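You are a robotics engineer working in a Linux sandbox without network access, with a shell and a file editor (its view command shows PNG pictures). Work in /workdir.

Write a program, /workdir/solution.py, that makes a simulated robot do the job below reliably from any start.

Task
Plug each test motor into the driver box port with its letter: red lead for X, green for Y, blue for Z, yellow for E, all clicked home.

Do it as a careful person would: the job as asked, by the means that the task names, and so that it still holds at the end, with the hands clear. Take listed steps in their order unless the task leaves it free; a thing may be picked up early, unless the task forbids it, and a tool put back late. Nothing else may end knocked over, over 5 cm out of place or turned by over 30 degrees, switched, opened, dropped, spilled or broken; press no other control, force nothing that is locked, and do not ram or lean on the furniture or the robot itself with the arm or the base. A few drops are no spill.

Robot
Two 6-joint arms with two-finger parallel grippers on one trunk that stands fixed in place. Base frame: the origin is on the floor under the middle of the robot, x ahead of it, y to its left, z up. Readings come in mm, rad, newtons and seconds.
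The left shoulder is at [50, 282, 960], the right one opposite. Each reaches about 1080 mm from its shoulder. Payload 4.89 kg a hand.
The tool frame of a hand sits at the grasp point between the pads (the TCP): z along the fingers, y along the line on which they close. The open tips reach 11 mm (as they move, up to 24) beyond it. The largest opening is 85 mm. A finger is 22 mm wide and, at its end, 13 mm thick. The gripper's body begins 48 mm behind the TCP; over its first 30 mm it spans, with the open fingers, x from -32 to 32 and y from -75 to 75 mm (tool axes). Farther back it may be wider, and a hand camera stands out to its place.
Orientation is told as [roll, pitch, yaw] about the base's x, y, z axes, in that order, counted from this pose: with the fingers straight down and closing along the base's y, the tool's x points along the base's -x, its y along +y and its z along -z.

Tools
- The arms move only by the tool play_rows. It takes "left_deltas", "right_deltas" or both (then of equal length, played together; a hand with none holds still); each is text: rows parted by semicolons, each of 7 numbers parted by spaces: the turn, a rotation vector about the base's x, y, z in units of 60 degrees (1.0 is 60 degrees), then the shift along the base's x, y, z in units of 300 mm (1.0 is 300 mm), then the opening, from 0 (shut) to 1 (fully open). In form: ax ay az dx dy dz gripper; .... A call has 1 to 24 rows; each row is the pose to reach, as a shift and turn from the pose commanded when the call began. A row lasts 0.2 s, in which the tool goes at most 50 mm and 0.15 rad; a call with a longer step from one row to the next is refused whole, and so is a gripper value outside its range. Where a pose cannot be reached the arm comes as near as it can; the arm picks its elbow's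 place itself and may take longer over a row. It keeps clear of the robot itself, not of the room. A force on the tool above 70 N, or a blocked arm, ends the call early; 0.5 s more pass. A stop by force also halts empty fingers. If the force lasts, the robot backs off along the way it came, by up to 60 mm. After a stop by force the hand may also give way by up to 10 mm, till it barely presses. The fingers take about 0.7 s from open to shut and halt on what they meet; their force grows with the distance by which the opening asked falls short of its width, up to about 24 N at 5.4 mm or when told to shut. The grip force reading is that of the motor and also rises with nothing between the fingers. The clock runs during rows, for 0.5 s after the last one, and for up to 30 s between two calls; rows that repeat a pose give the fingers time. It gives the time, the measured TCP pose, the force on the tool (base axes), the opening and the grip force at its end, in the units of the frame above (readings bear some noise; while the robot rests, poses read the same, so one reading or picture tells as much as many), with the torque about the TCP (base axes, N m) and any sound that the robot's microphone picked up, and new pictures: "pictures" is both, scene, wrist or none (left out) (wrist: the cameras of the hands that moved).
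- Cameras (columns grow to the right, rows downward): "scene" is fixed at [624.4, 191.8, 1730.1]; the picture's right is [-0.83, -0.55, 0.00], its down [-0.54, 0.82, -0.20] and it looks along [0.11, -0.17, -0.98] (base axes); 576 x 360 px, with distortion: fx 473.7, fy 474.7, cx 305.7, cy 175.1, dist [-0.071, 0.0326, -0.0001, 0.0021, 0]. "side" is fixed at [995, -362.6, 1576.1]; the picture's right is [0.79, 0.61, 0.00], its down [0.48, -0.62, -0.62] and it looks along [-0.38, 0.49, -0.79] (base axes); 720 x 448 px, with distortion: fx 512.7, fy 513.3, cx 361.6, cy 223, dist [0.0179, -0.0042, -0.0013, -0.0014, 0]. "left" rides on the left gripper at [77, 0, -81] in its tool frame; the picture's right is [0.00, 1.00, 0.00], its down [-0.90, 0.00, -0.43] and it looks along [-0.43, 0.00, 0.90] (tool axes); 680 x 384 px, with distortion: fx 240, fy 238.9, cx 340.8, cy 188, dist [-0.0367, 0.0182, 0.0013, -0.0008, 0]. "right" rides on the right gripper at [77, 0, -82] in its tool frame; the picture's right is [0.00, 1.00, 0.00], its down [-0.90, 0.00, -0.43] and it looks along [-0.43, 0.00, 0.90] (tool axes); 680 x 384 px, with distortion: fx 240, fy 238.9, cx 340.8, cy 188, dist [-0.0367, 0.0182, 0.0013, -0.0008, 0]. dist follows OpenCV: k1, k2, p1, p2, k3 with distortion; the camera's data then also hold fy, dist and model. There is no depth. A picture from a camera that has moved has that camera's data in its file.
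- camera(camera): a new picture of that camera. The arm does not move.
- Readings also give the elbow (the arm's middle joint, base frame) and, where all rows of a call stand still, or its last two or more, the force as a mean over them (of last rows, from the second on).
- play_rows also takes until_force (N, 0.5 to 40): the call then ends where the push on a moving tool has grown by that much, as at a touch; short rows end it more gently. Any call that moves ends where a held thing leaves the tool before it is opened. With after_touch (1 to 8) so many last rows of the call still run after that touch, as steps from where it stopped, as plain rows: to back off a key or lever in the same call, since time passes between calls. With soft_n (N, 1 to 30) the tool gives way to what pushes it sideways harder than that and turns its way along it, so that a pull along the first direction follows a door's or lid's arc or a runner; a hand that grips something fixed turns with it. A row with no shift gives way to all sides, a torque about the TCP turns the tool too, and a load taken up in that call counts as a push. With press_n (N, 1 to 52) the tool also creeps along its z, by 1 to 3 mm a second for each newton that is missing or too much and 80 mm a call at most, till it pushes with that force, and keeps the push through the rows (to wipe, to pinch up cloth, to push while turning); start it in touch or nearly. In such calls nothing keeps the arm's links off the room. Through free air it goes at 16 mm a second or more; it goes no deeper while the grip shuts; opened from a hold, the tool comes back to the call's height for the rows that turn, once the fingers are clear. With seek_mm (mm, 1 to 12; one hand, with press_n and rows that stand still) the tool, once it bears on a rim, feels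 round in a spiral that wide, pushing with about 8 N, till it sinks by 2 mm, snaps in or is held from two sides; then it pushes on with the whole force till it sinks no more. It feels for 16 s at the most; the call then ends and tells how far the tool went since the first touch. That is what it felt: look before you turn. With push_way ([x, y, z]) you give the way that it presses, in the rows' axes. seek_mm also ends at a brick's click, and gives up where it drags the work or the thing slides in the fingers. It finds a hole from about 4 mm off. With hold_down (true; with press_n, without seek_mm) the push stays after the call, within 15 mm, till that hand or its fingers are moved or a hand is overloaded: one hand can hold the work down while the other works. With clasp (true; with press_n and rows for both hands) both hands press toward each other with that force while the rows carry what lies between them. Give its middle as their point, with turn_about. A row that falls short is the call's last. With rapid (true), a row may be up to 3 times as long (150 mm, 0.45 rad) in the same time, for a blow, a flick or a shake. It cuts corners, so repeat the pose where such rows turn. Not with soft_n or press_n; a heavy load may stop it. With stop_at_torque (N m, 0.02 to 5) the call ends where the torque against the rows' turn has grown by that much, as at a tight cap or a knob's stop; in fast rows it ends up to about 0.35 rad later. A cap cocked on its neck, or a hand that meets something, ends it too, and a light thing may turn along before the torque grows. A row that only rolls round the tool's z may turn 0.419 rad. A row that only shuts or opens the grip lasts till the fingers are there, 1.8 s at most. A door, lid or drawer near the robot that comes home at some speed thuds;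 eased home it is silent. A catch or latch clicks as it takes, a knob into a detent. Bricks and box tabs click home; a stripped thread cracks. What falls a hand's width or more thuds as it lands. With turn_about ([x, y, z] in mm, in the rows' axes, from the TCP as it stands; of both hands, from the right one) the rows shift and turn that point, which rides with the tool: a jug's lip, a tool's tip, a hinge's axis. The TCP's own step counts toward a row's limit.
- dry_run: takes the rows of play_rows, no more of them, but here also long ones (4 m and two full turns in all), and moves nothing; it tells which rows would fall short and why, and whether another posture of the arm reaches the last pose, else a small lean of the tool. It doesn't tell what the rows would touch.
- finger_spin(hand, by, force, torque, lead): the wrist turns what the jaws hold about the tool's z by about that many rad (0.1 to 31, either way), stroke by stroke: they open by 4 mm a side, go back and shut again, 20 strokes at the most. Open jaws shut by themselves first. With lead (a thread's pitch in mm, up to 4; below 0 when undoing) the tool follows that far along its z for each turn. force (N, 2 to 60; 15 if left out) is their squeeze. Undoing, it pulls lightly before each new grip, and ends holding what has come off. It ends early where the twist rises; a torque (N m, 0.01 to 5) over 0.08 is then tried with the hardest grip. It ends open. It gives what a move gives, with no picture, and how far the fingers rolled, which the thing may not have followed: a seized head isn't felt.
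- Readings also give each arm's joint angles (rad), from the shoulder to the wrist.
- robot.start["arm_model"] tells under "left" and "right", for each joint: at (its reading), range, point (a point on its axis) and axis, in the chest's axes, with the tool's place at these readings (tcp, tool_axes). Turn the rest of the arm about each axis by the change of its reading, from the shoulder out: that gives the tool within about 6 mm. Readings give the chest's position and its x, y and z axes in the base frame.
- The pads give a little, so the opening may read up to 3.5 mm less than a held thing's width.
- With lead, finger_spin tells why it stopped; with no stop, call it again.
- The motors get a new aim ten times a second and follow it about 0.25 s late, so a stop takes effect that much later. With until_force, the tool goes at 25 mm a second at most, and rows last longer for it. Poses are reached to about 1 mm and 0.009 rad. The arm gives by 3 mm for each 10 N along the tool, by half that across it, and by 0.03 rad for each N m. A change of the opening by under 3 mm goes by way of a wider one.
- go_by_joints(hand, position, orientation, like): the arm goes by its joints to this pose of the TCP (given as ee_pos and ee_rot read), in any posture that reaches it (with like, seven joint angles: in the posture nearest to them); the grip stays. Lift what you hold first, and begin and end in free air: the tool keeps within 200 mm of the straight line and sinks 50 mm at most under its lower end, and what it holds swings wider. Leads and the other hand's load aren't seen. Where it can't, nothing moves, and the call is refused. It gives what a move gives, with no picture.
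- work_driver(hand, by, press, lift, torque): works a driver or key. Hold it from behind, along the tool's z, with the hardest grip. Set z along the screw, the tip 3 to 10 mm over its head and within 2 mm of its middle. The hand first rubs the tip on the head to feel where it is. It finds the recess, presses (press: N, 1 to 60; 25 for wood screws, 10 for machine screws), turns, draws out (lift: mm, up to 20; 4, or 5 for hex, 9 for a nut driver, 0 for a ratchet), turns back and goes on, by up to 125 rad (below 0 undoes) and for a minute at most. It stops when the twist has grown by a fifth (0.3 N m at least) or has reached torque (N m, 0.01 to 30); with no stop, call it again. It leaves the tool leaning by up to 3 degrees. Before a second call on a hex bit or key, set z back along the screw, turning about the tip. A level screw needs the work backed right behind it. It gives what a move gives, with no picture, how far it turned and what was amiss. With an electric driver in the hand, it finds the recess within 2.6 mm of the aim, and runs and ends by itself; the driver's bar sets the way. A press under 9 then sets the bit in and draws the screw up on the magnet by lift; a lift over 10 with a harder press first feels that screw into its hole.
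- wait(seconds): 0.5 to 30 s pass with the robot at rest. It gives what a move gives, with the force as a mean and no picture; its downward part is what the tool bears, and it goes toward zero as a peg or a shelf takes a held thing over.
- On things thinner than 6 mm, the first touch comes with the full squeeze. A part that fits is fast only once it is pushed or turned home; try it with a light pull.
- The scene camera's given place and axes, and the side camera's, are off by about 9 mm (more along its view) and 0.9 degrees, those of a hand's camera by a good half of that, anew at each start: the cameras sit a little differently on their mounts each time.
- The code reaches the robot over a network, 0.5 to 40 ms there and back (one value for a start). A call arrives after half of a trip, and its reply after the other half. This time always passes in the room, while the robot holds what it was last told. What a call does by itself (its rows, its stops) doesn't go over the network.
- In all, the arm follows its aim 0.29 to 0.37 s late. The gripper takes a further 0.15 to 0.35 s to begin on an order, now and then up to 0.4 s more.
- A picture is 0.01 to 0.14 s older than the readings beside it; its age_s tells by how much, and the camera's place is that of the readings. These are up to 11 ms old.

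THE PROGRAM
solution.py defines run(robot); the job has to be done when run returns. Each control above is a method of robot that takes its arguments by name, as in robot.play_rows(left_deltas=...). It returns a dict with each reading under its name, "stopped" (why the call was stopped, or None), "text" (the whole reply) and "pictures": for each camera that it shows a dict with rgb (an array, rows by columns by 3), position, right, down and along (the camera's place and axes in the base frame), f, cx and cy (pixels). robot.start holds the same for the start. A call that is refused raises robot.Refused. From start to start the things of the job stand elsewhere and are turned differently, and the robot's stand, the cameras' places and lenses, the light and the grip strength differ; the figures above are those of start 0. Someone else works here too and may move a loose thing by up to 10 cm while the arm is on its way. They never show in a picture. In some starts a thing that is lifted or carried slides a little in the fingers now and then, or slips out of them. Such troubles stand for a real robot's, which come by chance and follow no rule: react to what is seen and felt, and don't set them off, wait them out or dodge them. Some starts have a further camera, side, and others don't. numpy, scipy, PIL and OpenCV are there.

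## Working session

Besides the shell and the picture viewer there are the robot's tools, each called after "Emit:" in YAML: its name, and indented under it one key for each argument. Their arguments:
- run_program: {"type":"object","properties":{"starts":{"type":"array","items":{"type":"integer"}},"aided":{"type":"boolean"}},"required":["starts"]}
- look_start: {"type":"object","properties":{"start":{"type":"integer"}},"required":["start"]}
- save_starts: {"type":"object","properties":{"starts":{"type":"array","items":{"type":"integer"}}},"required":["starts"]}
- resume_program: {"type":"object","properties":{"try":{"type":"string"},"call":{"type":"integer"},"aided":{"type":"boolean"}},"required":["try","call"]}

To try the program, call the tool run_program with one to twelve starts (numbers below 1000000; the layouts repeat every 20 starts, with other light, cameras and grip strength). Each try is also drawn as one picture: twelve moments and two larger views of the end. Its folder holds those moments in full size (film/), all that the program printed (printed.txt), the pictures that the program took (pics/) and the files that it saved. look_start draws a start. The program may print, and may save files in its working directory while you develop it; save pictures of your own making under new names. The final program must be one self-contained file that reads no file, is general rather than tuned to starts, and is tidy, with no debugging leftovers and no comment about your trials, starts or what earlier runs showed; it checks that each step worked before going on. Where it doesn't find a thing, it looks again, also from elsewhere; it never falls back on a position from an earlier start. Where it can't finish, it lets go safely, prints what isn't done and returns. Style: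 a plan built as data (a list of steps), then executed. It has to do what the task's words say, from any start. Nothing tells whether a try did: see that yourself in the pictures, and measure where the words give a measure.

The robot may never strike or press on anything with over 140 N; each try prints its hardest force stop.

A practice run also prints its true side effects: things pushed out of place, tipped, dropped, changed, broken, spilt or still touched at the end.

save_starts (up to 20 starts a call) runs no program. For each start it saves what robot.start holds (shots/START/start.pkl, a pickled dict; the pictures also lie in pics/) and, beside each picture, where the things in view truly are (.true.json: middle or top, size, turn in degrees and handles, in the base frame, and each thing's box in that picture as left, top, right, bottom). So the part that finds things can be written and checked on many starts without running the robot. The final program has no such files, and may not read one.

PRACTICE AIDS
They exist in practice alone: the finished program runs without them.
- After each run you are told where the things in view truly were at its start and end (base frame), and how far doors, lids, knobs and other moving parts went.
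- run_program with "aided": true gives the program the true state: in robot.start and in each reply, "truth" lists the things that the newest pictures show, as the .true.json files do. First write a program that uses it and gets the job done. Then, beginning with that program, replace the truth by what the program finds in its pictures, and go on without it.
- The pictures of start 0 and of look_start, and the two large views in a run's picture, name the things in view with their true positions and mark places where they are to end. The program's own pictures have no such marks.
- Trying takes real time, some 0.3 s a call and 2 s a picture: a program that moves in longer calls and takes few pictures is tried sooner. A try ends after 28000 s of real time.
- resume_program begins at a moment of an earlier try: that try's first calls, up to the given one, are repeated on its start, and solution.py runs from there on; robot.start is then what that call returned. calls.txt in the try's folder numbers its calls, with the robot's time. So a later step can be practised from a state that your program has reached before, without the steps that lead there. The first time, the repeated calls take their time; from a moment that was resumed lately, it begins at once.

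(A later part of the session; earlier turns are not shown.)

```bash
cd /workdir && cat src/e_arms.py src/f_grasps.py
```

```text
# ---------------------------------------------------------------- the arms

class Arms:
    """The robot's two hands, led and read in the rig's frame once that is known."""

    TO_TCP = place(0, 0, 24.0)

    def __init__(self, robot):
        self.robot, self.reply = robot, robot.start
        self.frame = place(0, 0, 0)
        self.sounds = []
        self.eyes, self.mounts = {}, {hand: np.zeros(6) for hand in HANDS}
        self.grip = {hand: min(self.opening(hand), 85.0) for hand in HANDS}

    def pose(self, hand):
        tcp = Pose(np.array(self.reply[hand + "_ee_pos"], float),
                   Rotation.from_euler("xyz", self.reply[hand + "_ee_rot"]).as_matrix())
        return self.frame.inv() @ tcp @ self.TO_TCP.inv()

    def opening(self, hand):
        return self.reply[hand + "_opening"]

    def force(self, hand):
        return np.array(self.reply.get(hand + "_mean force", self.reply[hand + "_force"]), float) @ self.frame.R

    def views(self):
        """The pictures of the last reply. A hand's camera is taken to keep the place on it that was first told."""
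        views = []
        for name, picture in self.reply["pictures"].items():
            if name in HANDS:
                hand = self.frame @ self.pose(name)
                picture = dict(picture, position=hand(self.eyes.setdefault(name, hand.inv()(picture["position"]))))
                views.append(View(picture, self.frame, name, self.pose(name), self.opening(name)))
                views[-1].correct(self.mounts[name])
            else:
                views.append(View(picture, self.frame))
        return views

    def strain(self, hand, pose):
        """How hard a pose is for an arm: 0 when easy, 1 at the end of its reach, its wrist's turn or the free room."""
        foot = np.add(self.reply["chest position"], self.robot.start["arm_model"][hand]["point"][0])
        at = self.frame @ pose
        wrist = at([0, 0, 266.0]) - foot
        bearing = np.degrees(np.arctan2(wrist[1], wrist[0]) + SIDE[hand] * np.arcsin(127.0 / np.hypot(*wrist[:2])))
        across = turn(bearing) @ EY
        link = np.cross(across, at.R[:, 2])
        forearm_end = wrist + SIDE[hand] * 127.0 * across - 100.0 * link / np.linalg.norm(link)
        return max((np.linalg.norm(forearm_end) - 745) / 60, (abs(at.heading - bearing) - 125) / 35,
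                   (abs(self.frame.inv()(foot + forearm_end)[1]) - 405) / 40, (-SIDE[hand] * pose.p[1] - 70) / 100, 0.0)

    def row(self, hand, aim):
        """The row that takes a hand from where it is read to be to a pose."""
        now, aim = self.pose(hand) @ self.TO_TCP, aim @ self.TO_TCP
        spin = self.frame.R @ cv2.Rodrigues(aim.R @ now.R.T)[0].ravel() / np.radians(60)
        return " ".join(f"{v:.5f}" for v in (*spin, *(self.frame.R @ (aim.p - now.p) / 300), self.grip[hand] / 85))

    def move(self, paths, pace=42.0, rest=1, **options):
        """Lead hands in step through their poses, `pace` mm a row, and rest for some rows. Tells why it was stopped."""
        def rows_between(starts, goals, shift, spin):
            steps = np.array([starts[hand].step_to(goals[hand]).reshape(2, 3) for hand in paths])
            return 1 + int(np.max(np.linalg.norm(steps, axis=2) / [shift, spin]))

        at, track = {hand: self.pose(hand) for hand in paths}, []
        for poses in zip(*paths.values()):
            goals = dict(zip(paths, poses))
            count = rows_between(at, goals, pace, 0.13)
            track += [{hand: at[hand].nudged(at[hand].step_to(goals[hand]) * (k + 1) / count) for hand in paths}
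                      for k in range(count)]
            at = goals
        track += track[-1:] * rest
        calls = np.array_split(track, (len(track) + 23) // 24)
        for part in calls:
            if rows_between({hand: self.pose(hand) for hand in paths}, part[0], 46, 0.148) > 1:
                return "the arm fell short"
            rows = {hand + "_deltas": "; ".join(self.row(hand, aims[hand]) for aims in part) for hand in paths}
            wanted = {name: value for name, value in options.items() if name != "pictures" or part is calls[-1]}
            self.reply = self.robot.play_rows(**rows, **wanted)
            self.sounds += re.findall("snap|pop", " ".join(re.findall("^heard.*", self.reply["text"], re.M)))
            trace(self, paths, options)  #DBG
            if self.reply["stopped"]:
                break
        return self.reply["stopped"]

    def off_by(self, hand, goal):
        """How far a hand is from a pose, a turn counting as the shift that it gives 30 mm away."""
        return np.linalg.norm(self.pose(hand).step_to(goal) * [1, 1, 1, 30, 30, 30])

    def reach(self, hand, goal, within):
        """Bring a hand to a goal through free air, making up what it falls short. Tells if it got near."""
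        for _ in range(4):
            pose, off = self.pose(hand), self.off_by(hand, goal)
            if off < within or self.move({hand: [pose.nudged(pose.step_to(goal) * (1 if off > 2.5 else 0.7))]}):
                break
        return self.off_by(hand, goal) < within + 3

    def look(self, *hands):
        """New pictures from these hands' cameras."""
        self.move({hand: [self.pose(hand)] for hand in hands}, rest=0, pictures="wrist")
        return [view for view in self.views() if view.hand in hands]

    def set_grip(self, hand, opening, rest=3, **options):
        self.grip[hand] = opening
        return self.move({hand: [self.pose(hand)]}, rest=rest, **options)


# ---------------------------------------------------------------- where the fingers can go

RIG_BOXES = [((1, -266, 0), (115, 266, 12)), ((0, -81, 0), (71, 81, BOX_TOP))]
RIG_BOXES += [((x0, y - half, 0), (x1, y + half, top)) for y in MOTOR_Y
              for x0, x1, half, top in ((0, 12, 12, 37), (6, 60, 28, 16), (11, 55, 22, 59), (23, 41, 9, 86))]
WORK_AREA = (np.array([-205.0, -285.0]), np.array([-66.0, 315.0]))
LOOP_REACH = -149.0  # no seated lead comes farther out
LANES = (-205.0, -195.0, -186.0, -176.0, -167.0)  # between the loops and the table's edge
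BRINK = -218.0  # a plug farther out might fall off the table
SPAN = 378.0  # between a lead's plugs when it is drawn straight
TAUT = 345.0  # between the ends of a cable that draws its far plug along
FAR = np.array([1000.0, 0.0])


@dataclass
class Socket:
    name: str
    colour: str
    y: float
    clicked: bool = False

    @property
    def seat(self):
        """The pose of a plug that is home."""
        return place(-BODY[0], self.y, SOCKET_Z)

    def holds(self, pose):
        """Whether a plug at this pose has its nose in the socket."""
        return bool((abs(self.seat.inv()(pose.p)) < [8, 4, 5]).all()) and abs(pose.heading) < 20


@dataclass
class Grasp:
    """A way to take hold: `kind` is "sides" or "ends" of a plug, or "cable", which has a `path` to pull along."""
    kind: str
    hand: str
    pose: Pose
    opening: float
    cost: float
    path: list = None


@lru_cache
def hand_points(opening):
    """Points on the outside of a hand, in its own frame."""
    gap = opening / 2
    profile = np.array([(11, gap, 12), (11, gap, 0), (11, gap + 6.5, 0), (11, gap + 6.5, 7), (11, gap + 13, 8),
                        (11, gap + 13, 40), (13, gap + 30, 42), (18, gap + 31, 60), (19, 70, 95), (19, 72, 122)])
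    edge = np.vstack([np.linspace(a, b, int(np.linalg.norm(b - a) / 6) + 1, endpoint=False)
                      for a, b in zip(profile, profile[1:])])
    fingers = [edge * [across, side, 1] for across in (-1, -0.33, 0.33, 1) for side in (-1, 1)]
    return np.vstack(fingers + [np.mgrid[-97:56:19.0, -45:46:15.0, 104:105].reshape(3, -1).T])


def distance_to(boxes, points):
    """The least distance from points to boxes; below zero inside one."""
    boxes = np.array(boxes, float)
    out = np.maximum(boxes[:, None, 0] - points, points - boxes[:, None, 1])
    return (np.linalg.norm(np.maximum(out, 0), axis=2) + np.minimum(out.max(axis=2), 0)).min()


def lowered(pose, opening, floor):
    """The hand's pose moved up or down till its lowest point is at this height."""
    return pose.shifted(EZ * (floor - pose(hand_points(opening))[:, 2].min()))


def levelled(pose):
    """A lying plug's pose without the small tilts that pictures can't tell."""
    pitch = np.degrees(np.arcsin(-pose.R[2, 0]))
    return place(*pose.p[:2], pose.p[2] if pose.p[2] > 8 else BODY[2], pose.heading, pitch if abs(pitch) > 6 else 0)


def beside_rig(pose):
    """Whether a plug lies past an end of the rig's board, so that its cable may run beneath that."""
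    return pose.p[0] > -4 and abs(pose.p[1]) > 270 and pose.p[2] < 16


def lift_off(pose):
    """The first poses of a plug that is lifted; beside the rig it is slid out first."""
    path = [pose.shifted([-24 - pose.p[0], 0, 0.5])] if beside_rig(pose) else []
    return path + [((path or [pose])[0] @ place(-4, 0, 0)).shifted([-3, 0, 16])]


def outside(point):
    """How far a place lies outside the work area."""
    return np.linalg.norm(point[:2] - np.clip(point[:2], *WORK_AREA))


def in_lane(pose):
    return BRINK < pose.p[0] < LOOP_REACH - 9


def lane_before(count):
    """The lane for a lead that is parked while so many others still lie near the rig; the last of them stays there."""
    return LANES[-1] - 19 * max(count - 1, 0)


def laid_from(start, x, length):
    """The pose of a plug that lies at this x, a length to the left of its lead's other plug (or, below 0, right)."""
    y = start.p[1] + np.sign(length) * np.sqrt(length ** 2 - (x - start.p[0]) ** 2)
    return place(x, y, BODY[2], np.degrees(np.arctan2(y - start.p[1], x - start.p[0])))


def cheapest(options):
    return min((option for option in options if option), key=lambda option: option.cost, default=None)


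class Scene:
    """What the last pictures show of the leads, and the grasps that it leaves room for."""

    def __init__(self, arms, sockets, views, loose):
        self.arms, self.sockets, self.views, self.loose = arms, sockets, views, loose
        self.boxes = RIG_BOXES + [((x0, s.y - half, 0), (0, s.y + half, top)) for s in sockets if s.clicked
                                  for x0, half, top in ((-33, 8, 32), (-50, 3, 27))]
        self.cables, self.lines = {}, {}
        for colour in TINT:
            ends = self.ends(colour)
            if len(ends) == 2 and self.plugs(colour):
                cable = self.cables[colour] = trace_cable(views, colour, *(end(CABLE_START) for end in ends))
                self.lines[colour] = np.vstack([ends[0](SPINE[::-1]), cable[::3], ends[1](SPINE)])[:, :2]
        traced = [colour for colour, cable in self.cables.items() if len(cable) > 20]
        self.under = {pair for pair in itertools.permutations(traced, 2) if self.lies_under(*pair)}

    def lies_under(self, colour, other):
        """Whether the other lead lies on this one's cable or on one of its loose plugs."""
        def least(a, b, points):
            cable = self.cables[a][4:-4]
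            near = cdist(cable[:, :2], points).min(axis=1) < 5
            return showing(self.views, a, b, cable)[:, near].min(axis=1).mean() if near.any() else np.nan

        own, theirs = least(colour, other, self.lines[other]), least(other, colour, self.lines[colour])
        bodies = np.vstack([plug.pose(SPINE[3:-3])[:, :2] for plug in self.plugs(colour)])
        return (own < 0.55 and not own > theirs + 0.3) or least(other, colour, bodies) > 0.6

    def pile(self, stack):
        """Where leads touch that were laid down in a known order, trust that order over the pictures."""
        for low, high in itertools.combinations([colour for colour in stack if colour in self.lines], 2):
            if cdist(self.lines[low], self.lines[high]).min() < 6:
                self.under = self.under - {(high, low)} | {(low, high)}

    def plugs(self, colour):
        """A lead's loose plugs, from left to right."""
        return sorted((plug for plug in self.loose if plug.colour == colour), key=lambda plug: -plug.pose.p[1])

    def ends(self, colour):
        """The poses of a lead's plugs as far as they are known, the loose ones first."""
        return [plug.pose for plug in self.plugs(colour)] + [s.seat for s in self.sockets
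                                                             if s.colour == colour and s.clicked]

    def twin(self, plug):
        """The plug at the other end of a plug's lead, if that one is loose too."""
        return next((other for other in self.plugs(plug.colour) if other is not plug), None)

    def at_brink(self, plug):
        """Whether a loose lead's plug is about to fall off the table, or will be when its cable springs straight."""
        twin = self.twin(plug)
        spring = max(SPAN - 15 - np.linalg.norm(twin.pose.p - plug.pose.p), 0) if twin else 0
        return bool(twin and min(plug.pose.p[0], plug.pose([spring, 0, 0])[0]) < BRINK)

    def hanging(self, colour):
        """Whether a lead's cable goes over the table's edge with no plug in sight at that end."""
        ends = self.ends(colour)
        return len(ends) == 1 and trace_cable(self.views, colour, ends[0](CABLE_START))[:, 0].min(initial=0) < BRINK - 8

    def parked(self, colour):
        """Whether a lead lies out of the reach of the loops that the others will make."""
        return colour in self.lines and all(x < LOOP_REACH or abs(y) > 260 for x, y in self.lines[colour])

    def depth(self, colour):
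        """How far a lead's loose plugs lie from the rig."""
        return -np.mean([plug.pose.p[0] for plug in self.plugs(colour)] or [0])

    def hooks(self, plug, way, others):
        """How many of the other leads lie on a plug's lead where the plug would pass over them, going along x."""
        over = [self.lines[other].T for other in others if (plug.colour, other) in self.under]
        return sum(((abs(y - plug.pose.p[1]) < 30) & (way * (x - plug.pose.p[0]) > -8)).any() for x, y in over)

    def tangle(self, colour, way, others):
        """How much it would stir the others to move a lead toward the rig (way 1) or away from it (-1)."""
        over = sum((colour, other) in self.under for other in others)
        return over + 2 * sum(self.hooks(plug, way, others) for plug in self.plugs(colour))

    def lane_for(self, plug, least_pull=0):
        """The cost of laying a lead along the table's edge, beginning with this plug, and the plug's place for that.

        The lead is swung about its other plug or drawn along; if it were pushed, that plug would be shoved away.
        """
        here, there, line = plug.pose, self.twin(plug).pose, self.lines[plug.colour][:, 0]
        way = np.copysign(1, here.p[1] - there.p[1])
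        others = [other for other in self.lines if other != plug.colour]
        near = [self.lines[other] for other in others if not self.parked(other)]
        cables, waiting = np.vstack([self.lines[other] for other in others] + [FAR]), np.vstack(near + [FAR])
        bodies = np.vstack([other.pose(SPINE)[:, :2] for other in self.loose if other.colour != plug.colour] + [FAR])
        bow = (line - np.linspace(line[0], line[-1], len(line))).max()
        lane = min(lane_before(len(near)), max(LOOP_REACH - 8 - bow, LANES[1]))

        def move_cost(start, end):
            spine = end(SPINE)[:, :2]
            return (2.5 + np.linalg.norm(end.p - start.p) / 150 + outside(end.p) / 3 + max(LANES[1] - end.p[0], 0) / 10
                    + max(26 - cdist(spine, cables).min(), 0) / 6 + max(36 - cdist(spine, bodies).min(), 0) / 2)

        def chord_cost(a, b):
            chord = np.linspace(a.p[:2], b.p[:2], 96)
            return (abs(chord[:, 0].mean() - lane) / 25 + (cdist(chord, cables).min(axis=1) < 10).sum() / 25
                    + 2 * (cdist(chord, waiting).min() < 5) + 3 * (cdist(chord, bodies).min() < 14))

        options = []
        for x, pull in itertools.product(LANES, range(least_pull, 151, 15)):
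            spot = laid_from(there, x, way * (SPAN + pull))
            drawn = there.shifted((spot.p - there.p) * pull / (SPAN + pull))
            ends = [laid_from(spot, other_x, -way * SPAN) for other_x in LANES]
            rest = [move_cost(drawn, end) + chord_cost(spot, end) for end in ends]
            if in_lane(drawn):
                rest.append(chord_cost(spot, drawn) + (move_cost(drawn, drawn) - 2.5 if pull else 0))
            options.append((move_cost(here, spot) + pull / 80 + min(rest), spot))
        return min(options, key=lambda option: option[0])

    def inland_for(self, plug):
        """A place for a plug between the lanes and the rig, with its lead swung about its other plug."""
        there = self.twin(plug).pose
        spots = [laid_from(there, x, np.copysign(SPAN, plug.pose.p[1] - there.p[1])) for x in (-125, -110, -95)]
        return min(spots, key=lambda spot: self.resting_cost(plug, spot) + spot.p[0] / 30)

    def room(self, pose, opening, but=None):
        """How near a hand at this pose comes to the rig or to a plug other than `but`."""
        points = pose(hand_points(opening))
        near = [plug for plug in self.loose if plug is not but and np.linalg.norm(plug.pose.p - pose.p) < 70]
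        return min([distance_to(self.boxes, points)]
                   + [distance_to([((BOOT_END, -8, -40), (NOSE_TIP, 8, 6))], plug.pose.inv()(points)) for plug in near])

    def covered(self, plug):
        """Whether another lead's cable lies across a plug, where the fingers would catch it."""
        def shows(length, inner, outer, height):
            return cables_at(self.views, plug.colour, levelled(plug.pose), length, inner, outer, height)

        over_an_end = shows((13, 19), 0, 3, 5) or shows((-20, -13), 0, 1, 5)
        return shows((-11, 9), 0, 4, 8) or (over_an_end and shows((-13, 9), 10, 19, 4))

    def by_sides(self, plug, goal, hands=HANDS):
        """The best grasp across a plug's width, for bringing it to a goal."""
        lying = levelled(plug.pose)
        beside = cables_at(self.views, plug.colour, lying, (-14, 12), 10, 20, -4)
        floor = max(lying.p[2] - 4.5, 5.0 if beside else 1.5)
        options = []
        for lean, roll, opening in itertools.product((20, 12, 28), (0, -8, 8), (27.0, 22.0)):
            hold = place(-1.5, 0, 0, 0, -lean, roll)
            pose = lowered(lying @ hold, opening, floor)
            room = self.room(pose, opening, plug)
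            for hand in hands if room > 2 else ():
                strain = max(self.arms.strain(hand, p) for p in (pose, goal @ place(0, 0, 0, 0, -lean)))
                awkward = abs(lean - (12 if beside else 20)) / 20 + abs(roll) / 8 + (opening < 25) / 2 + beside
                crossing = max(-SIDE[hand] * (pose.p[1] + goal.p[1]), 0) / 200
                if strain < 1:
                    options.append(Grasp("sides", hand, pose, opening, awkward + crossing + strain + 4 / room))
        return cheapest(options)

    def resting_cost(self, plug, pose):
        """How unfit a place is for leaving a plug there, to be taken by its sides next."""
        room = min(self.room(lowered(pose @ place(-1.5, 0, 0, 0, -20), 27.0, 1.5), 27.0, plug),
                   *(np.linalg.norm(other.pose.p - pose.p) - 30 for other in self.loose if other is not plug), 12)
        cables = cables_at(self.views, plug.colour, pose, (-20, 20), 0, 22, -4)
        seated = [s for s in self.sockets if s.colour == plug.colour and s.clicked]
        taut = max([np.linalg.norm(pose([BOOT_END, 0, 0]) - [-50, s.y, 0]) - CABLE_LENGTH + 50 for s in seated] + [0])
        strain = min(self.arms.strain(hand, pose @ place(0, 0, 0, 0, -25)) for hand in HANDS)
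        twin = self.twin(plug)
        before, after = (np.linalg.norm(p.p - twin.pose.p) if twin else 0 for p in (plug.pose, pose))
        shove = max(before - after, 0)
        return (12 - room) / 3 + cables + outside(pose.p) / 10 + taut / 5 + shove / 12 + 3 * max(strain - 0.6, 0)

    def by_ends(self, plug, hands=HANDS):
        """The best grasp across a plug's length, with the fingertips resting on its nose and its boot."""
        lying, options = levelled(plug.pose), []
        if any(cables_at(self.views, plug.colour, lying, end, 0, 9, 4) for end in ((13, 22), (-22, -13))):
            return None
        for yaw, lean, back in itertools.product((-90, 90), (0, 7, 14, 21), (0, 3, 6)):
            pose = lying @ place(0, 0, 0, yaw) @ place(-back, 0, 3.3, 0, -lean)
            room = self.room(pose, 32.0, plug)
            for hand in hands if room > 1.2 else ():
                strain = self.arms.strain(hand, pose)
                if strain < 1:
                    cost = lean / 15 + back / 6 + strain + 3 / room + abs(pose.heading) / 90
                    options.append(Grasp("ends", hand, pose, 32.0, cost))
        return cheapest(options)

    def spot_for(self, plug, grasp):
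        """A better place to lie for a plug that is held by this grasp; None if the hand can't get to any."""
        lying = levelled(plug.pose)
        shifts = itertools.product((-115, -100, -85, -70, -55, -40, -25, 0, 25), (-40, -20, 0, 20, 40))
        yaws = (0, -np.sign(lying.heading) * max(abs(lying.heading) - 105, 15))
        spots = [place(lying.p[0] + x, lying.p[1] + y, BODY[2], lying.heading + yaw)
                 for x, y in shifts for yaw in yaws if np.hypot(x, y) > 22 and lying.p[0] + x < WORK_AREA[1][0]]
        spots = [spot for spot in spots if self.arms.strain(grasp.hand, spot @ lying.inv() @ grasp.pose) < 1]
        return min(spots, default=None, key=lambda spot: self.resting_cost(plug, spot)
                   + 0.012 * np.linalg.norm(lying.step_to(spot) * [1, 1, 0, 0, 0, 30]))

    def by_cable(self, plug, cable, skip):
        """The best grasp on a cable (points 5 mm apart from its plug on), with a pull that frees the plug."""
        def along(k):
            line = cable[max(k - 2, 0)] - cable[k + 2]
            return place(*cable[k][:2], BODY[2], np.degrees(np.arctan2(line[1], line[0])))

        twin, pulls, options = self.twin(plug), {}, []
        for k in range(3, min(len(cable) - 3, 16), 3):
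            shoved = twin.pose([5.0 * k + 25, 0, 0]) if twin else along(k).p
            if shoved[0] > LANES[1] or not twin:
                pulls[k] = self.resting_cost(plug, along(k)) + outside(shoved) / 10 + k / 10
        for k in range(5, min(len(cable) - 3, 38), 2):
            at, short = along(k), min((j for j in pulls if j <= k), key=pulls.get, default=None)
            if (short is None or outside(at.p) > 35 or any(np.linalg.norm(at.p - point) < 15 for point in skip)
                    or cables_at(self.views, plug.colour, at, (-14, 14), 0, 16, -3)):
                continue
            for hand, about, lean, swerve in itertools.product(HANDS, (0, 180), (0, 12), (0, -25, 25, -50, 50)):
                pose = lowered(at @ place(0, 0, 0, about, -lean), 18.0, 0.5)
                end = Pose(pose.p - turn(swerve) @ at.R[:, 0] * (5.0 * short + 25), turn(swerve) @ pose.R)
                strain = max(self.arms.strain(hand, p) for p in (pose, end))
                if strain < 1 and outside(end.p) < 10 and self.room(pose, 18.0) > 2.5:
                    path = [pose.shifted(14 * EZ), end.shifted(14 * EZ)]
                    if min(distance_to(self.boxes, p(hand_points(18.0))) for p in path) > 2.5:
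                        cost = pulls[short] + k / 20 + strain + lean / 20 + abs(swerve) / 40 + abs(pose.heading) / 180
                        options.append(Grasp("cable", hand, pose, 18.0, cost, path))
        return cheapest(options)
```

```bash
cd /workdir && sed -n 1,330p src/g_job.py
```

```text
# ---------------------------------------------------------------- finding the rig

LOOKOUTS = ((600, 330, 1120, 0, -15), (720, 160, 1120, 0, 0), (520, 420, 1180, 0, -25))
CLOSE_LOOKS = (((-30, 120, 170), (-30, 125, 60, 0, -25), (-45, 160, 90, 40, -10), (-10, 130, 115, -30, -5)),
               ((-15, 140, 190), (-45, 115, 75, 0, -20), (-60, 190, 80, 25, -20), (-20, 120, 130, 10, -5)))
OVERVIEWS = ((-105, 100, 200, 0, 0, -10), (-60, 130, 230, 10, -5, -14), (-150, 110, 170, -10, -10, -12))
WAITING = (-190, 295, 230)


def mirrored(x, y, z, yaw=0.0, pitch=0.0, roll=0.0):
    """A pose for the left hand and its mirror image for the right."""
    return {hand: place(x, SIDE[hand] * y, z, SIDE[hand] * yaw, pitch, SIDE[hand] * roll) for hand in HANDS}


def view_from(arms, frame, pose, pictures="wrist"):
    """Pictures with both hands at a pose and its mirror image."""
    goals = {hand: [frame @ goal] for hand, goal in mirrored(*pose).items()}
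    if all(arms.move(goals, rest=2, pictures=pictures) for _ in range(2)):
        return arms.look(*HANDS)
    return arms.views()


def locate_rig(arms):
    """Find the rig, set the arms' frame on it and calibrate the hand cameras. Gives its sockets, or None."""
    arms.grip = {hand: 4.0 for hand in HANDS}
    views = [view for view in arms.views() if not view.hand]
    for attempt, lookout in enumerate((None,) + LOOKOUTS):
        if lookout:
            views = view_from(arms, arms.frame, lookout, "both")
        score, rough = max(map(spot_box, views), key=lambda spot: spot[0])
        first, *closer = CLOSE_LOOKS[attempt % 2]
        views = view_from(arms, rough, first) if score > 0.6 else []
        result = views and find_rig(views)
        if not result:
            continue
        for pose in closer + [OVERVIEWS[0]]:
            views += view_from(arms, result[0], pose)
        marks = rig_marks()
        result = calibrate(views, *result, marks)
        if result:
            arms.frame, arms.mounts = result
            return [Socket(f"{name} {mark.letter}", LEAD_OF[mark.letter], mark.middle[1]) for mark in marks
                    for kind, name in (("box top", "port"), ("motor", "motor")) if mark.kind == kind]
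    return None


# ---------------------------------------------------------------- the job

@dataclass
class Step:
    """One step of the plan.

    "save" moves a lead's plug back from the table's edge, "fetch" takes one out of the lanes where other leads are to
    lie, "park" lays a lead in a lane, "free" makes room for the fingers at a socket's plug and "plug" clicks it home.
    """
    action: str
    colour: str
    socket: Socket = None


class Job:
    def __init__(self, arms, sockets):
        self.arms, self.sockets = arms, sockets
        self.scene = None
        self.stack = []  # the parked leads, the lowest first
        self.tried = []
        self.begun, self.failed = Counter(), Counter()

    def mate(self, socket):
        """The socket for the same lead's other end."""
        return next(s for s in self.sockets if s.colour == socket.colour and s is not socket)

    def open_sockets(self, colour=None):
        return [s for s in self.sockets if not s.clicked and colour in (None, s.colour)]

    # -------- looking

    def check_seats(self, views):
        """Note which plugs have come out again: those that are gone, and for each pop heard the one farthest out."""
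        seated = [socket for socket in self.sockets if socket.clicked]
        for socket in seated:
            socket.clicked = likeness(views, socket.colour, [socket.seat])[0][0] > 0.35
        still = [socket for socket in seated if socket.clicked]
        unexplained = self.arms.sounds.count("pop") - (len(seated) - len(still))
        self.arms.sounds.clear()
        if unexplained > 0:
            still.sort(key=lambda s: fit_plug(views, s.colour, s.seat, (3, 1, 0.5, 1, 1, 8)).p[0])
            for socket in still[:unexplained]:
                socket.clicked = False

    def survey(self):
        """Find the loose plugs, looking from elsewhere for those that don't show."""
        loose, missing = {}, list(TINT)
        for pose in OVERVIEWS:
            views = view_from(self.arms, place(0, 0, 0), pose)
            if not loose:
                self.check_seats(views)
            for colour in list(missing):
                seated = [s.seat for s in self.sockets if s.colour == colour and s.clicked]
                found = find_plugs(views, colour, seated, self.scene.plugs(colour) if self.scene else ())
                loose[colour] = max(found, loose.get(colour, []), key=len)
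                if len(loose[colour]) + len(seated) == 2:
                    missing.remove(colour)
            if not missing:
                break
        self.scene = Scene(self.arms, self.sockets, views, [plug for plugs in loose.values() for plug in plugs])
        self.restack()
        note("survey", self.scene, self.stack)  #DBG

    def restack(self):
        """Note which leads have left the lanes, and which have come to lie there, on top of the others."""
        def astray(colour, slack):
            return any(plug.pose.p[0] > LOOP_REACH + slack and abs(plug.pose.p[1]) < 260
                       for plug in self.scene.plugs(colour))

        loose = self.waiting(2)
        self.stack = [colour for colour in self.stack if colour in loose and not astray(colour, 15)]
        new = [colour for colour in loose if colour not in self.stack
               and (self.scene.parked(colour) or (self.begun["touch up", colour] and not astray(colour, -5)))]
        self.stack += self.from_the_top(new)[::-1]
        self.scene.pile(self.stack)

    def plug_for(self, socket):
        """The loose plug that goes to a socket: the lead's left one to its left socket."""
        plugs, mate = self.scene.plugs(socket.colour), self.mate(socket)
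        leftward = np.sign(socket.y - mate.y)
        if len(plugs) == 1 and not mate.clicked and leftward * plugs[0].pose.R[1, 0] < 0:
            return None
        return max(plugs, default=None, key=lambda plug: 1000 * (socket.holds(plug.pose) - mate.holds(plug.pose))
                   + leftward * plug.pose.p[1])

    def in_hand(self, view, colour, expected):
        """The pose of the held plug in the hand's frame, or None if the picture doesn't show it there."""
        start = view.pose @ expected
        tries = [start @ place(x, 0, z, 0, pitch) for x in range(-8, 9, 2) for z in (0, -3) for pitch in (-12, 0, 12)]
        outline_only = view.whole()
        fill = likeness([outline_only], colour, [start] + tries)[0]
        first = start if fill[0] > fill.max() - 0.15 else tries[int(np.argmax(fill)) - 1]
        pose = fit_plug([outline_only], colour, first, (2, 0.1, 0.7, 0.3, 4, 0.3), start)
        note("in hand", colour, view, start, pose)  #DBG
        return view.pose.inv() @ pose if likeness([outline_only], colour, [pose])[0][0] > 0.25 else None

    # -------- planning

    def from_the_top(self, colours):
        """The leads in an order for plugging in: those with the least lying on them first, then those near the rig."""
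        def rank(colour):
            hidden = len(self.scene.ends(colour)) < 2
            return (self.scene.tangle(colour, 1, left) + 4 * (hidden + self.failed["plug", colour])
                    + self.scene.depth(colour) / 300)

        order, left = [], list(colours)
        while left:
            order.append(min(left, key=rank))
            left.remove(order[-1])
        return order

    def waiting(self, ends):
        """The leads that have so many ends still to be plugged in and haven't been given up."""
        return [colour for colour in TINT if len(self.open_sockets(colour)) == ends
                and self.failed["plug", colour] < 3 and self.begun["plug", colour] < 9]

    def to_save(self):
        """The leads that might fall off the table."""
        return [colour for colour in self.waiting(2) if self.begun["save", colour] < 3
                and any(map(self.scene.at_brink, self.scene.plugs(colour)))]

    def parking(self):
        """The steps that lay aside all leads near the rig but one, since a seated lead's loop would trap them."""
        def in_the_way(order):
            return [plug for k, colour in enumerate(order) for plug in scene.plugs(colour)
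                    if k and plug.pose.p[0] < lane_before(len(order) - k) + 25]

        def cost(order):
            total = sum(1 + 2 * scene.hooks(plug, 1, near) for plug in in_the_way(order))
            for k, colour in enumerate(order):
                later, trouble = order[k + 1:], self.failed["park", colour] + (colour not in scene.lines)
                total += scene.tangle(colour, -1, later) + len(later) * (2 * trouble - scene.depth(colour) / 600)
            return total

        scene, near = self.scene, [colour for colour in self.waiting(2) if colour not in self.stack]
        order = min(itertools.permutations(near), key=cost)
        parks = [colour for colour in order[:-1] if colour in scene.lines and self.begun["park", colour] < 3]
        fetches = {plug.colour: None for plug in in_the_way(order) if parks and scene.twin(plug)
                   and not scene.hooks(plug, 1, near) and self.begun["fetch", plug.colour] < 2}
        return [Step("fetch", colour) for colour in fetches] + [Step("park", colour) for colour in parks]

    def make_plan(self):
        """The steps that can be foreseen from the last survey."""
        def end_rank(socket):
            plug, other = self.plug_for(socket), self.plug_for(self.mate(socket))
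            grasp = plug and self.side_grasp(plug, socket.seat)
            reach = np.linalg.norm(other.pose.p - socket.seat.p) if other else 300
            return (grasp.cost if grasp else 10) + max(reach - 330, 0) / 25 + max(260 - reach, 0) / 100

        if self.to_save():
            return [Step("save", colour) for colour in self.to_save()]
        urgent = self.waiting(1) + [colour for colour in self.waiting(2) if self.scene.hanging(colour)]
        urgent = [colour for colour in urgent if not self.failed["plug", colour]]
        if self.parking() and not urgent:
            return self.parking()
        rest = [colour for colour in self.waiting(1) + self.waiting(2) if colour not in urgent]
        near = [colour for colour in rest if colour not in self.stack and self.failed["plug", colour] < 2]
        far = [colour for colour in rest if colour not in near]
        plan = []
        for colour in urgent + self.from_the_top(near) + self.from_the_top(far):
            ends = sorted(self.open_sockets(colour), key=end_rank)
            plan += [Step(action, colour, socket) for action in ("free", "plug") for socket in ends]
        return plan

    def work(self):
        """Carry out the plan, and make a new one whenever it ends or no longer holds."""
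        self.survey()
        plan = self.make_plan()
        while plan:
            for step in plan:
                if not self.do(step):
                    break
            plan = self.make_plan()

    def do(self, step):
        """Carry out a step; tells if the plan still holds after it."""
        note("step", step.action, step.colour, step.socket and step.socket.name)  #DBG
        self.begun[step.action, step.colour] += 1
        try:
            done = getattr(self, step.action)(step)
        except (self.arms.robot.Refused, ArithmeticError, LookupError, ValueError) as trouble:
            print(f"The step to {step.action} the {step.colour} lead broke off: {trouble}")
            import traceback; traceback.print_exc()  #DBG
            done = False
            self.release()
            self.survey()
        if not done:
            self.failed[step.action, step.colour] += 1
            self.tried.clear()
        return done and not self.to_save() and bool(self.open_sockets(step.colour))

    # -------- the steps

    def save(self, step):
        """Lay a plug that might fall off the table farther in."""
        for plug in filter(self.scene.at_brink, self.scene.plugs(step.colour)):
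            if self.shift(plug, self.scene.lane_for(plug)[1]):
                break
        return not any(map(self.scene.at_brink, self.scene.plugs(step.colour)))

    def fetch(self, step):
        """Lay a lead's plugs between the lanes and the rig."""
        def outer():
            return [plug for plug in self.scene.plugs(step.colour) if plug.pose.p[0] < LANES[-1] + 25]

        for _ in range(2):
            if not any(self.shift(plug, self.scene.inland_for(plug)) for plug in outer() if self.scene.twin(plug)):
                break
        return not outer()

    def park(self, step):
        """Lay a lead along the table's edge; at first go, the plug that is harder to take goes first."""
        def rank(move):
            cost, _, grasp, _ = move
            return cost + (grasp.cost if grasp else 5) * (1 if self.failed["park", step.colour] else -0.7)

        for _ in range(6):
            plugs, moves = self.scene.plugs(step.colour), []
            if len(plugs) < 2 or step.colour in self.stack:
                break
            astray = [plug for plug in plugs if not in_lane(plug.pose)]
            self.begun["touch up", step.colour] += not astray
            for plug in astray or plugs:
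                cost, spot = self.scene.lane_for(plug)
                moves.append((cost, plug, self.side_grasp(plug, spot), spot))
            _, plug, grasp, spot = min(moves, key=rank)
            if grasp:
                self.move_plug(plug, grasp, spot, height=75)
            elif astray and not (self.move_aside(plug) or self.tow(plug) or self.make_room(step.colour, [plug])):
                break
            self.survey()
            if self.to_save():
                break
        return step.colour in self.stack

    def free(self, step):
        """Move a socket's plug from the rig's foot, while no seated plug of its own lead hinders that."""
        socket, mate = step.socket, self.mate(step.socket)
        for _ in range(2):
            plug = self.plug_for(socket)
            if plug is None or plug.pose.p[0] < -58 or socket.holds(plug.pose) or mate.clicked:
                break
            if (self.side_grasp(plug, socket.seat) and abs(plug.pose.p[1] - mate.y) > 45) or not self.move_aside(plug):
                break
            self.survey()
        return True

    def plug(self, step):
        """Get the lead's plug into a socket, making room for the fingers where they need it."""
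        socket = step.socket
        for _ in range(6):
            plug = self.plug_for(socket)
            grasp = plug and self.side_grasp(plug, socket.seat)
            if grasp:
                self.seat(plug, socket, grasp)
            elif not self.make_room(socket.colour, [plug]):
                break
            self.survey()
            if socket.clicked:
                break
        return socket.clicked

    # -------- taking hold

    def untried(self, kind, plug):
        """Whether this kind of grasp hasn't failed yet on a plug where it lies."""
        return all(k != kind or np.linalg.norm(at - plug.pose.p) > 5 for k, at in self.tried)

    def side_grasp(self, plug, goal):
        return self.untried("sides", plug) and not self.scene.covered(plug) and self.scene.by_sides(plug, goal)

    def hover(self, grasp):
        """Bring a hand over its grasp and the other out of the way. Gives the picture from there."""
        arms, above = self.arms, grasp.pose.shifted(48 * EZ)
        arms.grip[grasp.hand] = grasp.opening
        arms.move({hand: [above.shifted(35 * EZ), above] if hand == grasp.hand else [waiting, waiting]
                   for hand, waiting in mirrored(*WAITING).items()})
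        arms.reach(grasp.hand, above, 5.0)
        return arms.look(grasp.hand)[0]

    def look_closer(self, plug, grasp):
        """Correct a plug's pose from over its grasp; tells if it still lies there."""
```

```bash
cd /workdir && sed -n 330,580p src/g_job.py; cat src/z_debug.py; cat build.sh cl.sh lg.sh sm.sh ed.py
```

```text
        """Correct a plug's pose from over its grasp; tells if it still lies there."""
        views, lying = [self.hover(grasp)], levelled(plug.pose)
        tries = [lying @ place(x, y, 0, yaw) for x in (0, -4, 4) for y in (0, -4, 4) for yaw in (0, -15, 15)]
        pose = fit_plug(views, plug.colour, search_plug(views, plug.colour, tries), (4, 4, 0.7, 3, 3, 15), lying)
        (fill,), (ends,) = likeness(views, plug.colour, [pose])
        note("closer", plug.colour, views[0], plug.pose, pose, fill, ends)  #DBG
        plug.pose, self.scene.views = pose, views
        return fill > 0.55 and ends > 0.25

    def descend(self, grasp, force, beyond=0.0):
        """Lower the open fingers to a grasp, or some way beyond, till they touch. Tells how far over it they are."""
        arms, hand = self.arms, grasp.hand
        arms.grip[hand] = grasp.opening
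        arms.move({hand: [grasp.pose.shifted(z * EZ) for z in (40, 22)]})
        if not arms.reach(hand, grasp.pose.shifted(22 * EZ), 1.2):
            return np.inf
        arms.move({hand: [grasp.pose.shifted(-beyond * EZ)]}, pace=2.5, until_force=force)
        return arms.pose(hand).p[2] - grasp.pose.p[2]

    def shut(self, hand):
        """Shut the fingers; gives the opening that is left."""
        self.arms.set_grip(hand, 0.0, rest=0)
        return self.arms.opening(hand)

    def take(self, plug, grasp, goal):
        """Take hold of a plug where a closer look shows it. Gives its pose in the hand's frame, or None."""
        seen_at = plug.pose.p
        if not self.look_closer(plug, grasp):
            self.tried.append((grasp.kind, seen_at))
            return None
        hand, by_ends = grasp.hand, grasp.kind == "ends"
        better = self.scene.by_ends(plug, [hand]) if by_ends else self.scene.by_sides(plug, goal, [hand])
        note(grasp.kind, better)  #DBG
        if better:
            down = self.descend(better, 5.0, 2.0) < 3.5 if by_ends else self.descend(better, 4.0) < 3.5
            width = self.shut(hand) if down else np.inf
            held = self.arms.pose(hand).inv() @ levelled(plug.pose)
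            if (18 < width < 26) if by_ends else (14.2 < width < 17.8):
                return held
            if not by_ends and 10.3 < width < 13.7:
                return self.tip_over(plug, better, held)
            self.let_go(hand, better.opening)
        self.tried.append((grasp.kind, plug.pose.p))
        return None

    def let_go(self, hand, opening):
        """Open the fingers and lift them clear."""
        self.arms.set_grip(hand, opening)
        pose = self.arms.pose(hand)
        path = [pose.shifted([-2 * (pose.p[0] > -30), 0, 20]), pose.shifted([-10, 0, 65])]
        self.arms.move({hand: path}, pace=25, rest=0)

    def set_down(self, hand, opening, path=(), **options):
        """Carry what is held along a path, lower it onto whatever lies at its end or where it stops, and let go."""
        arms = self.arms
        arrived = bool(path) and not arms.move({hand: path}, pace=22, **options)
        if arms.opening(hand) > 1:
            below = lowered(path[-1] if arrived else arms.pose(hand), arms.opening(hand), 1.0)
            arms.move({hand: [below]}, pace=3, rest=0, until_force=2)
        self.let_go(hand, opening)

    def release(self):
        """Set down whatever the hands hold."""
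        for hand in HANDS:
            if self.arms.grip[hand] == 0:
                self.set_down(hand, 27.0)

    # -------- moving leads about

    def guard(self, plug, path):
        """Options for carrying a plug along a path: it feels for a snag where that is likely."""
        twin = self.scene.twin(plug)
        tows = twin and max(np.linalg.norm(pose(CABLE_START) - twin.pose(CABLE_START)) for pose in path) > TAUT
        return {"until_force": 8} if tows or beside_rig(plug.pose) else {}

    def move_plug(self, plug, grasp, spot, height=16):
        """Take a plug and lay it down at a spot, in an arc about the lead's other plug."""
        held, twin = self.take(plug, grasp, spot), self.scene.twin(plug)
        if held:
            path, slack = lift_off(levelled(plug.pose)), place(-0.15 * height, 0, height)
            start = place(*path[-1].p[:2], plug.pose.p[2], plug.pose.heading)
            middle = place(*(start.p + spot.p) / 2, start.heading + wrap(spot.heading - start.heading) / 2)
            if twin:
                first, radius, last = (np.linalg.norm(pose.p - twin.pose.p) for pose in (start, middle, spot))
                middle = middle.shifted((middle.p - twin.pose.p) * ((first + last) / 2 / radius - 1))
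            path += [start @ slack, middle @ slack, spot @ slack, spot.shifted(14 * EZ)]
            note("to", spot.p)  #DBG
            self.set_down(grasp.hand, 33.0 if grasp.kind == "ends" else 22.0, [pose @ held.inv() for pose in path],
                          **self.guard(plug, path))

    def tip_over(self, plug, grasp, held):
        """Lay a plug that was taken standing on a narrow side down on a broad one, each time the other way round."""
        start = levelled(plug.pose)
        spot = self.scene.spot_for(plug, grasp) or start
        self.begun["tip", plug.colour] += 1
        way = (-1) ** self.begun["tip", plug.colour]
        ends = [lowered(spot @ place(0, 0, 0, roll=roll * way) @ held.inv(), 20.0, 1.0) for roll in (-48, 48)]
        end = min(ends, key=lambda pose: self.arms.strain(grasp.hand, pose) + pose.R[0, 2] + (pose is ends[1]) / 2
                  + 9 * (distance_to(self.scene.boxes, pose(hand_points(20.0))) < 15))
        note("tip over", end.p)  #DBG
        lifted = [pose @ held.inv() for pose in lift_off(start) + [spot.shifted(30 * EZ)]]
        self.set_down(grasp.hand, 24.0, lifted + [end.shifted(25 * EZ), end.shifted(10 * EZ)])

    def shift(self, plug, spot):
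        """Lay a plug at a spot, by its sides or its ends, and look again. Tells if there was a way to try."""
        grasp = self.scene.by_sides(plug, spot) or self.scene.by_ends(plug)
        if grasp:
            self.move_plug(plug, grasp, spot, height=40)
            self.survey()
        return bool(grasp)

    def tow(self, plug):
        """Draw a plug along by laying its lead's other plug in a lane. Tells if there was a way to try."""
        twin = self.scene.twin(plug)
        spot = self.scene.lane_for(twin, least_pull=60)[1]
        grasp = outside(spot.p) < 10 and self.side_grasp(twin, spot)
        if grasp:
            self.move_plug(twin, grasp, spot, height=40)
        return bool(grasp)

    def move_aside(self, plug):
        """Move a plug to a freer place by its sides or its ends. Tells if there was a way to try."""
        grasp = self.side_grasp(plug, plug.pose) or (self.untried("ends", plug) and not self.scene.covered(plug)
                                                     and self.scene.by_ends(plug))
        spot = grasp and self.scene.spot_for(plug, grasp)
        if spot:
            self.move_plug(plug, grasp, spot)
            self.tried.append((grasp.kind, plug.pose.p))
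        return bool(spot)

    def make_room(self, colour, plugs):
        """Do the next thing that may help to get at these plugs (None for a hidden one). Tells if there was any."""
        seen = [plug for plug in plugs if plug]
        neighbours = [other for other in self.scene.loose for plug in seen
                      if other not in seen and np.linalg.norm(other.pose.p - plug.pose.p) < 65]
        if (any(self.move_aside(plug) for plug in seen) or any(self.pull_cable(colour, plug) for plug in plugs)
                or any(self.move_aside(other) for other in neighbours)):
            return True
        for plug in seen:
            grasp = self.untried("sides", plug) and self.scene.by_sides(plug, plug.pose)
            spot = grasp and self.scene.spot_for(plug, grasp)
            if spot:
                self.move_plug(plug, grasp, spot)
                return True
        return False

    def pull_cable(self, colour, plug):
        """Draw a plug out of where it lies, or hides, by its cable. Tells if there was a way to try."""
        ends = sorted(self.scene.ends(colour), key=lambda end: not plug or end is not plug.pose)
        if not ends:
            return False
        cable = trace_cable(self.scene.views, colour, *(end(CABLE_START) for end in ends))[::5 if plug else -5]
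        skip = [at for kind, at in self.tried if kind == "cable"]
        grasp = self.scene.by_cable(plug or Plug(colour, ends[0]), cable, skip)
        note("cable", grasp, cable)  #DBG
        if grasp is None:
            return False
        hand, flat = grasp.hand, place(*grasp.pose.p[:2], 2.5, grasp.pose.heading)
        self.tried.append(("cable", flat.p))
        patch = np.mgrid[-8:9:4.0, -12:12.1:0.5, 0:1][..., 0].T
        shown = agreed(colour_at([self.hover(grasp)], colour, flat(patch))).mean(axis=1)
        if shown.max() > 0.4:
            grasp.pose = grasp.pose.shifted(flat.R @ EY * patch[np.argmax(ndimage.uniform_filter1d(shown, 9)), 0, 1])
            if self.descend(grasp, 2.0, 2.5) < 2.5:
                self.arms.move({hand: [self.arms.pose(hand).shifted(0.8 * EZ)]})
                if 1.0 < self.shut(hand) < 5.5:
                    self.set_down(hand, 16.0, grasp.path, until_force=5)
                    return True
            self.let_go(hand, grasp.opening)
        return True

    # -------- plugging in

    def seat(self, plug, socket, grasp):
        """Take a plug by its sides and click it into its socket; if that fails, lay it down."""
        arms, hand = self.arms, grasp.hand
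        held = self.take(plug, grasp, socket.seat)
        if held is None:
            return
        squared = place(held.p[0], 0, held.p[2], 0, np.degrees(np.arcsin(-held.R[2, 0])))
        held = self.in_hand(arms.look(hand)[0], plug.colour, squared)
        if held is None:
            self.tried.append(("sides", plug.pose.p))
            self.let_go(hand, 23.0)
        elif not socket.holds(plug.pose) and not self.carry(plug, hand, held, socket):
            self.set_down(hand, 23.0)
        else:
            socket.clicked = self.push_home(hand, held, socket)
            if socket.clicked or arms.opening(hand) < 14:
                self.let_go(hand, 23.0)
            else:
                self.set_down(hand, 27.0, [arms.pose(hand).shifted([x, 0, 0]) for x in (-25, -80)])

    def carry(self, plug, hand, held, socket):
        """Bring the held plug before its socket, turned early so that the cable bows away from the rig."""
        start, mate = self.arms.pose(hand) @ held, self.mate(socket)
        y = (start.p[1] + socket.y) / 2
        if mate.clicked:
            y = np.clip(y, mate.y - 225, mate.y + 225)
        path = lift_off(start)
        path += [(path[-1] @ place(-10, 0, 0)).shifted([-5, 0, 30]), place(min(start.p[0], -100), y, 56),
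                 place(-75, socket.y, 48), socket.seat.shifted([-24, 0, 6]), socket.seat.shifted([-15, 0, 0])]
        stopped = self.arms.move({hand: [pose @ held.inv() for pose in path]}, pace=28, **self.guard(plug, path))
        return not stopped and self.arms.opening(hand) > 14

    def push_home(self, hand, held, socket):
        """Feel the held plug into its socket and push it to the end. Tells if it clicked."""
        arms, inward = self.arms, list(self.arms.frame.R[:, 0])
        earlier = list(arms.sounds)
        for attempt in range(2):
            held = self.in_hand(arms.look(hand)[0], socket.colour, held)
            if held is None:
                break
            home = socket.seat @ held.inv()
            if attempt or not socket.holds(arms.pose(hand) @ held):
                arms.reach(hand, home.shifted(-12 * EX), 0.8)
            note("aim", socket, held)  #DBG
            arms.sounds = []
            if arms.move({hand: [home.shifted(-3.5 * EX)]}, pace=0.8, rest=0, until_force=6) and not arms.sounds:
                note("touched", socket, held)  #DBG
                arms.move({hand: [arms.pose(hand)]}, rest=3, press_n=16, seek_mm=5, push_way=inward)
            if arms.opening(hand) > 14:
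                missing = max(16 + arms.force(hand)[0], 4)
                arms.move({hand: [arms.pose(hand).shifted(14 * EX)]}, pace=1.0, rest=0, until_force=missing)
            note("pushed", socket, held)  #DBG
            clicked = arms.sounds[-1:] == ["snap"]
            if clicked or arms.opening(hand) < 14:
                arms.sounds = earlier
                return clicked
            arms.move({hand: [arms.pose(hand).shifted(-9 * EX)]}, pace=3)
        arms.sounds = earlier
        return False


def run(robot):
    arms = Arms(robot)
    sockets = locate_rig(arms)
    if sockets is None:
        print("Not done: the driver box and the motors weren't found, so no lead is plugged in.")
        return
    job = Job(arms, sockets)
    job.work()
    left = ", ".join(socket.name for socket in job.open_sockets())
    print(f"Not done: no plug is clicked home in {left}." if left else "All four leads are clicked home.")


import pickle, time
np.set_printoptions(precision=1, suppress=True, linewidth=250)
_LOG = open("log.txt", "w"); _REC = []; _A = [None]; _N = [0]
def _say(*a): print(*a, file=_LOG, flush=True)
def _e(p):
    e = Rotation.from_matrix(p.R).as_euler("xyz", degrees=True)
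    return "(%.1f %.1f %.1f|%.0f %.0f %.0f)" % (*p.p, e[2], e[1], e[0])
def _truth(colour=None):
    t = _A[0].reply.get("truth")
    if not t: return []
    t = t["things"] if isinstance(t, dict) else t
    return [(q["name"].split()[0], _A[0].frame.inv() @ place(*q["centre"], q["yaw"] + 90, 90 - q["tilt"]) @ place(-4, 0, 0)) for q in t if "plug" in q["name"] and (not colour or q["name"].startswith(colour))]
def _near(colour, pose):
    T = _truth(colour)
    return "true " + _e(min(T, key=lambda t: np.linalg.norm(t[1].p - pose.p))[1]) if T else ""
def trace(arms, paths, options):
    _A[0] = arms; r = arms.reply; _N[0] += 1
    known = ("time_s", "left_", "right_", "chest", "left joints", "right joints", "stopped in")
    extra = [l[:150] for l in r["text"].split("\n") if l and not l.startswith(known)]
    _say("   #%d %.1f" % (_N[0], r["time_s"]), *["%s%s off %s F%s o%.1f" % (h[0], _e(arms.pose(h)), arms.pose(h).p - paths[h][-1].p, arms.force(h), arms.opening(h)) for h in paths], {k: v for k, v in options.items() if k != "push_way"} or "", (r["stopped"] or "")[:110], extra or "")
    if r.get("pictures"):
        q = dict(r); q["n"] = _N[0]; _REC.append(q)
def note(kind, *a):
    if kind == "survey":
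        _say("survey", "".join(s.name[0] + s.name[-1] for s in a[0].sockets if s.clicked), *["%s(%.0f %.0f %.0f|%.0f)" % (p.colour[0], *p.pose.p, p.pose.heading) for p in a[0].loose], *sorted(x[0] + "<" + y[0] for x, y in a[0].under), "[" + "".join(c[0] for c in a[1]) + "]")
        for c, q in _truth():
            if not any(p.colour == c and np.linalg.norm(p.pose.p - q.p) < 4 and abs(wrap(p.pose.heading - q.heading)) < 12 for p in a[0].loose) and not any(s.clicked and np.linalg.norm(s.seat.p - q.p) < 2.5 for s in a[0].sockets):
                _say("  MISMATCH", c, _e(q))
    elif kind == "in hand":
        _say(" in hand", a[0], _e(a[2]), "->", _e(a[3]), _near(a[0], a[3]), "rel", _e(a[1].pose.inv() @ a[3]))
    elif kind == "closer":
        _say(" closer", a[0], _e(a[2]), "->", _e(a[3]), _near(a[0], a[3]), "%.2f %.2f" % a[4:])
    elif kind in ("sides", "ends", "cable"):
        g = a[0]; _say(" " + kind, g and (g.hand, _e(g.pose), g.opening, round(float(g.cost), 2), g.path and _e(g.path[-1])))
    elif kind in ("aim", "pushed", "touched"):
        h = min(HANDS, key=lambda h: np.linalg.norm(_A[0].pose(h).p - a[0].seat.p))
        _say(" " + kind, _e(a[0].seat.inv() @ _A[0].pose(h) @ a[1]))
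    else: _say(kind, *a)
_run = run
def run(robot):
    t = time.time()
    try: _run(robot)
    finally:
        pickle.dump(_REC, open("rec.pkl", "wb"))
        if _A[0]: pickle.dump((_A[0].frame.p, _A[0].frame.R, _A[0].mounts), open("cal.pkl", "wb")); _say("rig", _e(_A[0].frame), "real", round(time.time() - t))
#!/bin/bash
# build.sh dbg | final
cd /workdir
if [ "$1" = final ]; then cat src/[a-y]_*.py | grep -v '#DBG$' > solution.py; else cat src/[a-z]_*.py > solution.py; fi
python -c "import ast;ast.parse(open('solution.py').read())"; wc -l solution.py
#!/bin/bash
./lg.sh runs/$1 | grep -v -e "in hand" -e "^ aim" -e "^ pushed" -e "^ closer" -e "^ touched" -e seek_mm -e "TOUCH $" -e "out of reach" -e "step free" -e "heard: snap" | sed -E "s/ sides \('(.)[a-z]*', '\(([-0-9]+)\.. ([-0-9]+)\..[^']*', [0-9.]+, ([0-9.]+), None\)/ S\1(\2 \3) \4/; s/ ends \('(.)[a-z]*', '\(([-0-9]+)\.. ([-0-9]+)\..[^']*', [0-9.]+, ([0-9.]+), None\)/ E\1(\2 \3) \4/; s/^survey/>/; s/ [0-9]+\|/|/g" | awk '/^( S| E|to )/{printf "%s ", $0; next} {print}' | cut -c1-230
#!/bin/bash
# compact log: hides routine lines
grep -v -e "^step clear" $1/log.txt | awk '/^   #/{ if ($0 ~ /heard|stopped|held|could|short/) { match($0,/#[0-9]+/); n=substr($0,RSTART,RLENGTH); s=$0; sub(/.*F\[/,"F[",s); gsub(/stopped in row [0-9]+ \((left|right) hand\): /,"",s); gsub(/the force on the tool changed by as much as was asked[^\[]*/,"TOUCH ",s); print "   " n, substr(s,1,170)}; next} {print substr($0,1,230)}'
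#!/bin/bash
# one-line summary per try plus anomalies
for d in runs/$1_*; do echo "== ${d##*start}: $(grep -c '^survey' $d/log.txt) surveys, $(grep -c '^to ' $d/log.txt) moves, $(grep -c '^ aim' $d/log.txt) aims, $(grep -c '^ ends' $d/log.txt) ends, minx $(grep '^survey' $d/log.txt | grep -oE '\(-[0-9]+' | tr -d '(' | sort -n | head -1) | $(tail -1 $d/printed.txt)"; ./lg.sh $d | grep -E "MISMATCH|pop|thud|left the|^ cable|tip over|reach|limit|step save|None$" | grep -v "^step park" | cut -c1-130 | awk '!s[$0]++' | head -${2:-8}; done
def sub(f,a,b,n=1):
    s=open(f).read(); assert s.count(a)>=1,(f,a); assert n!=1 or s.count(a)==1,(f,a,s.count(a)); open(f,'w').write(s.replace(a,b))
def between(f,a,b,new):
    s=open(f).read(); i=s.index(a); j=s.index(b,i) if b else len(s); open(f,'w').write(s[:i]+new+s[j:])
H='src/a_head.py'; B='src/b_rig.py'; C='src/c_leads.py'; F='src/f_grasps.py'; G='src/g_job.py'; A='src/e_arms.py'; Z='src/z_debug.py'
```

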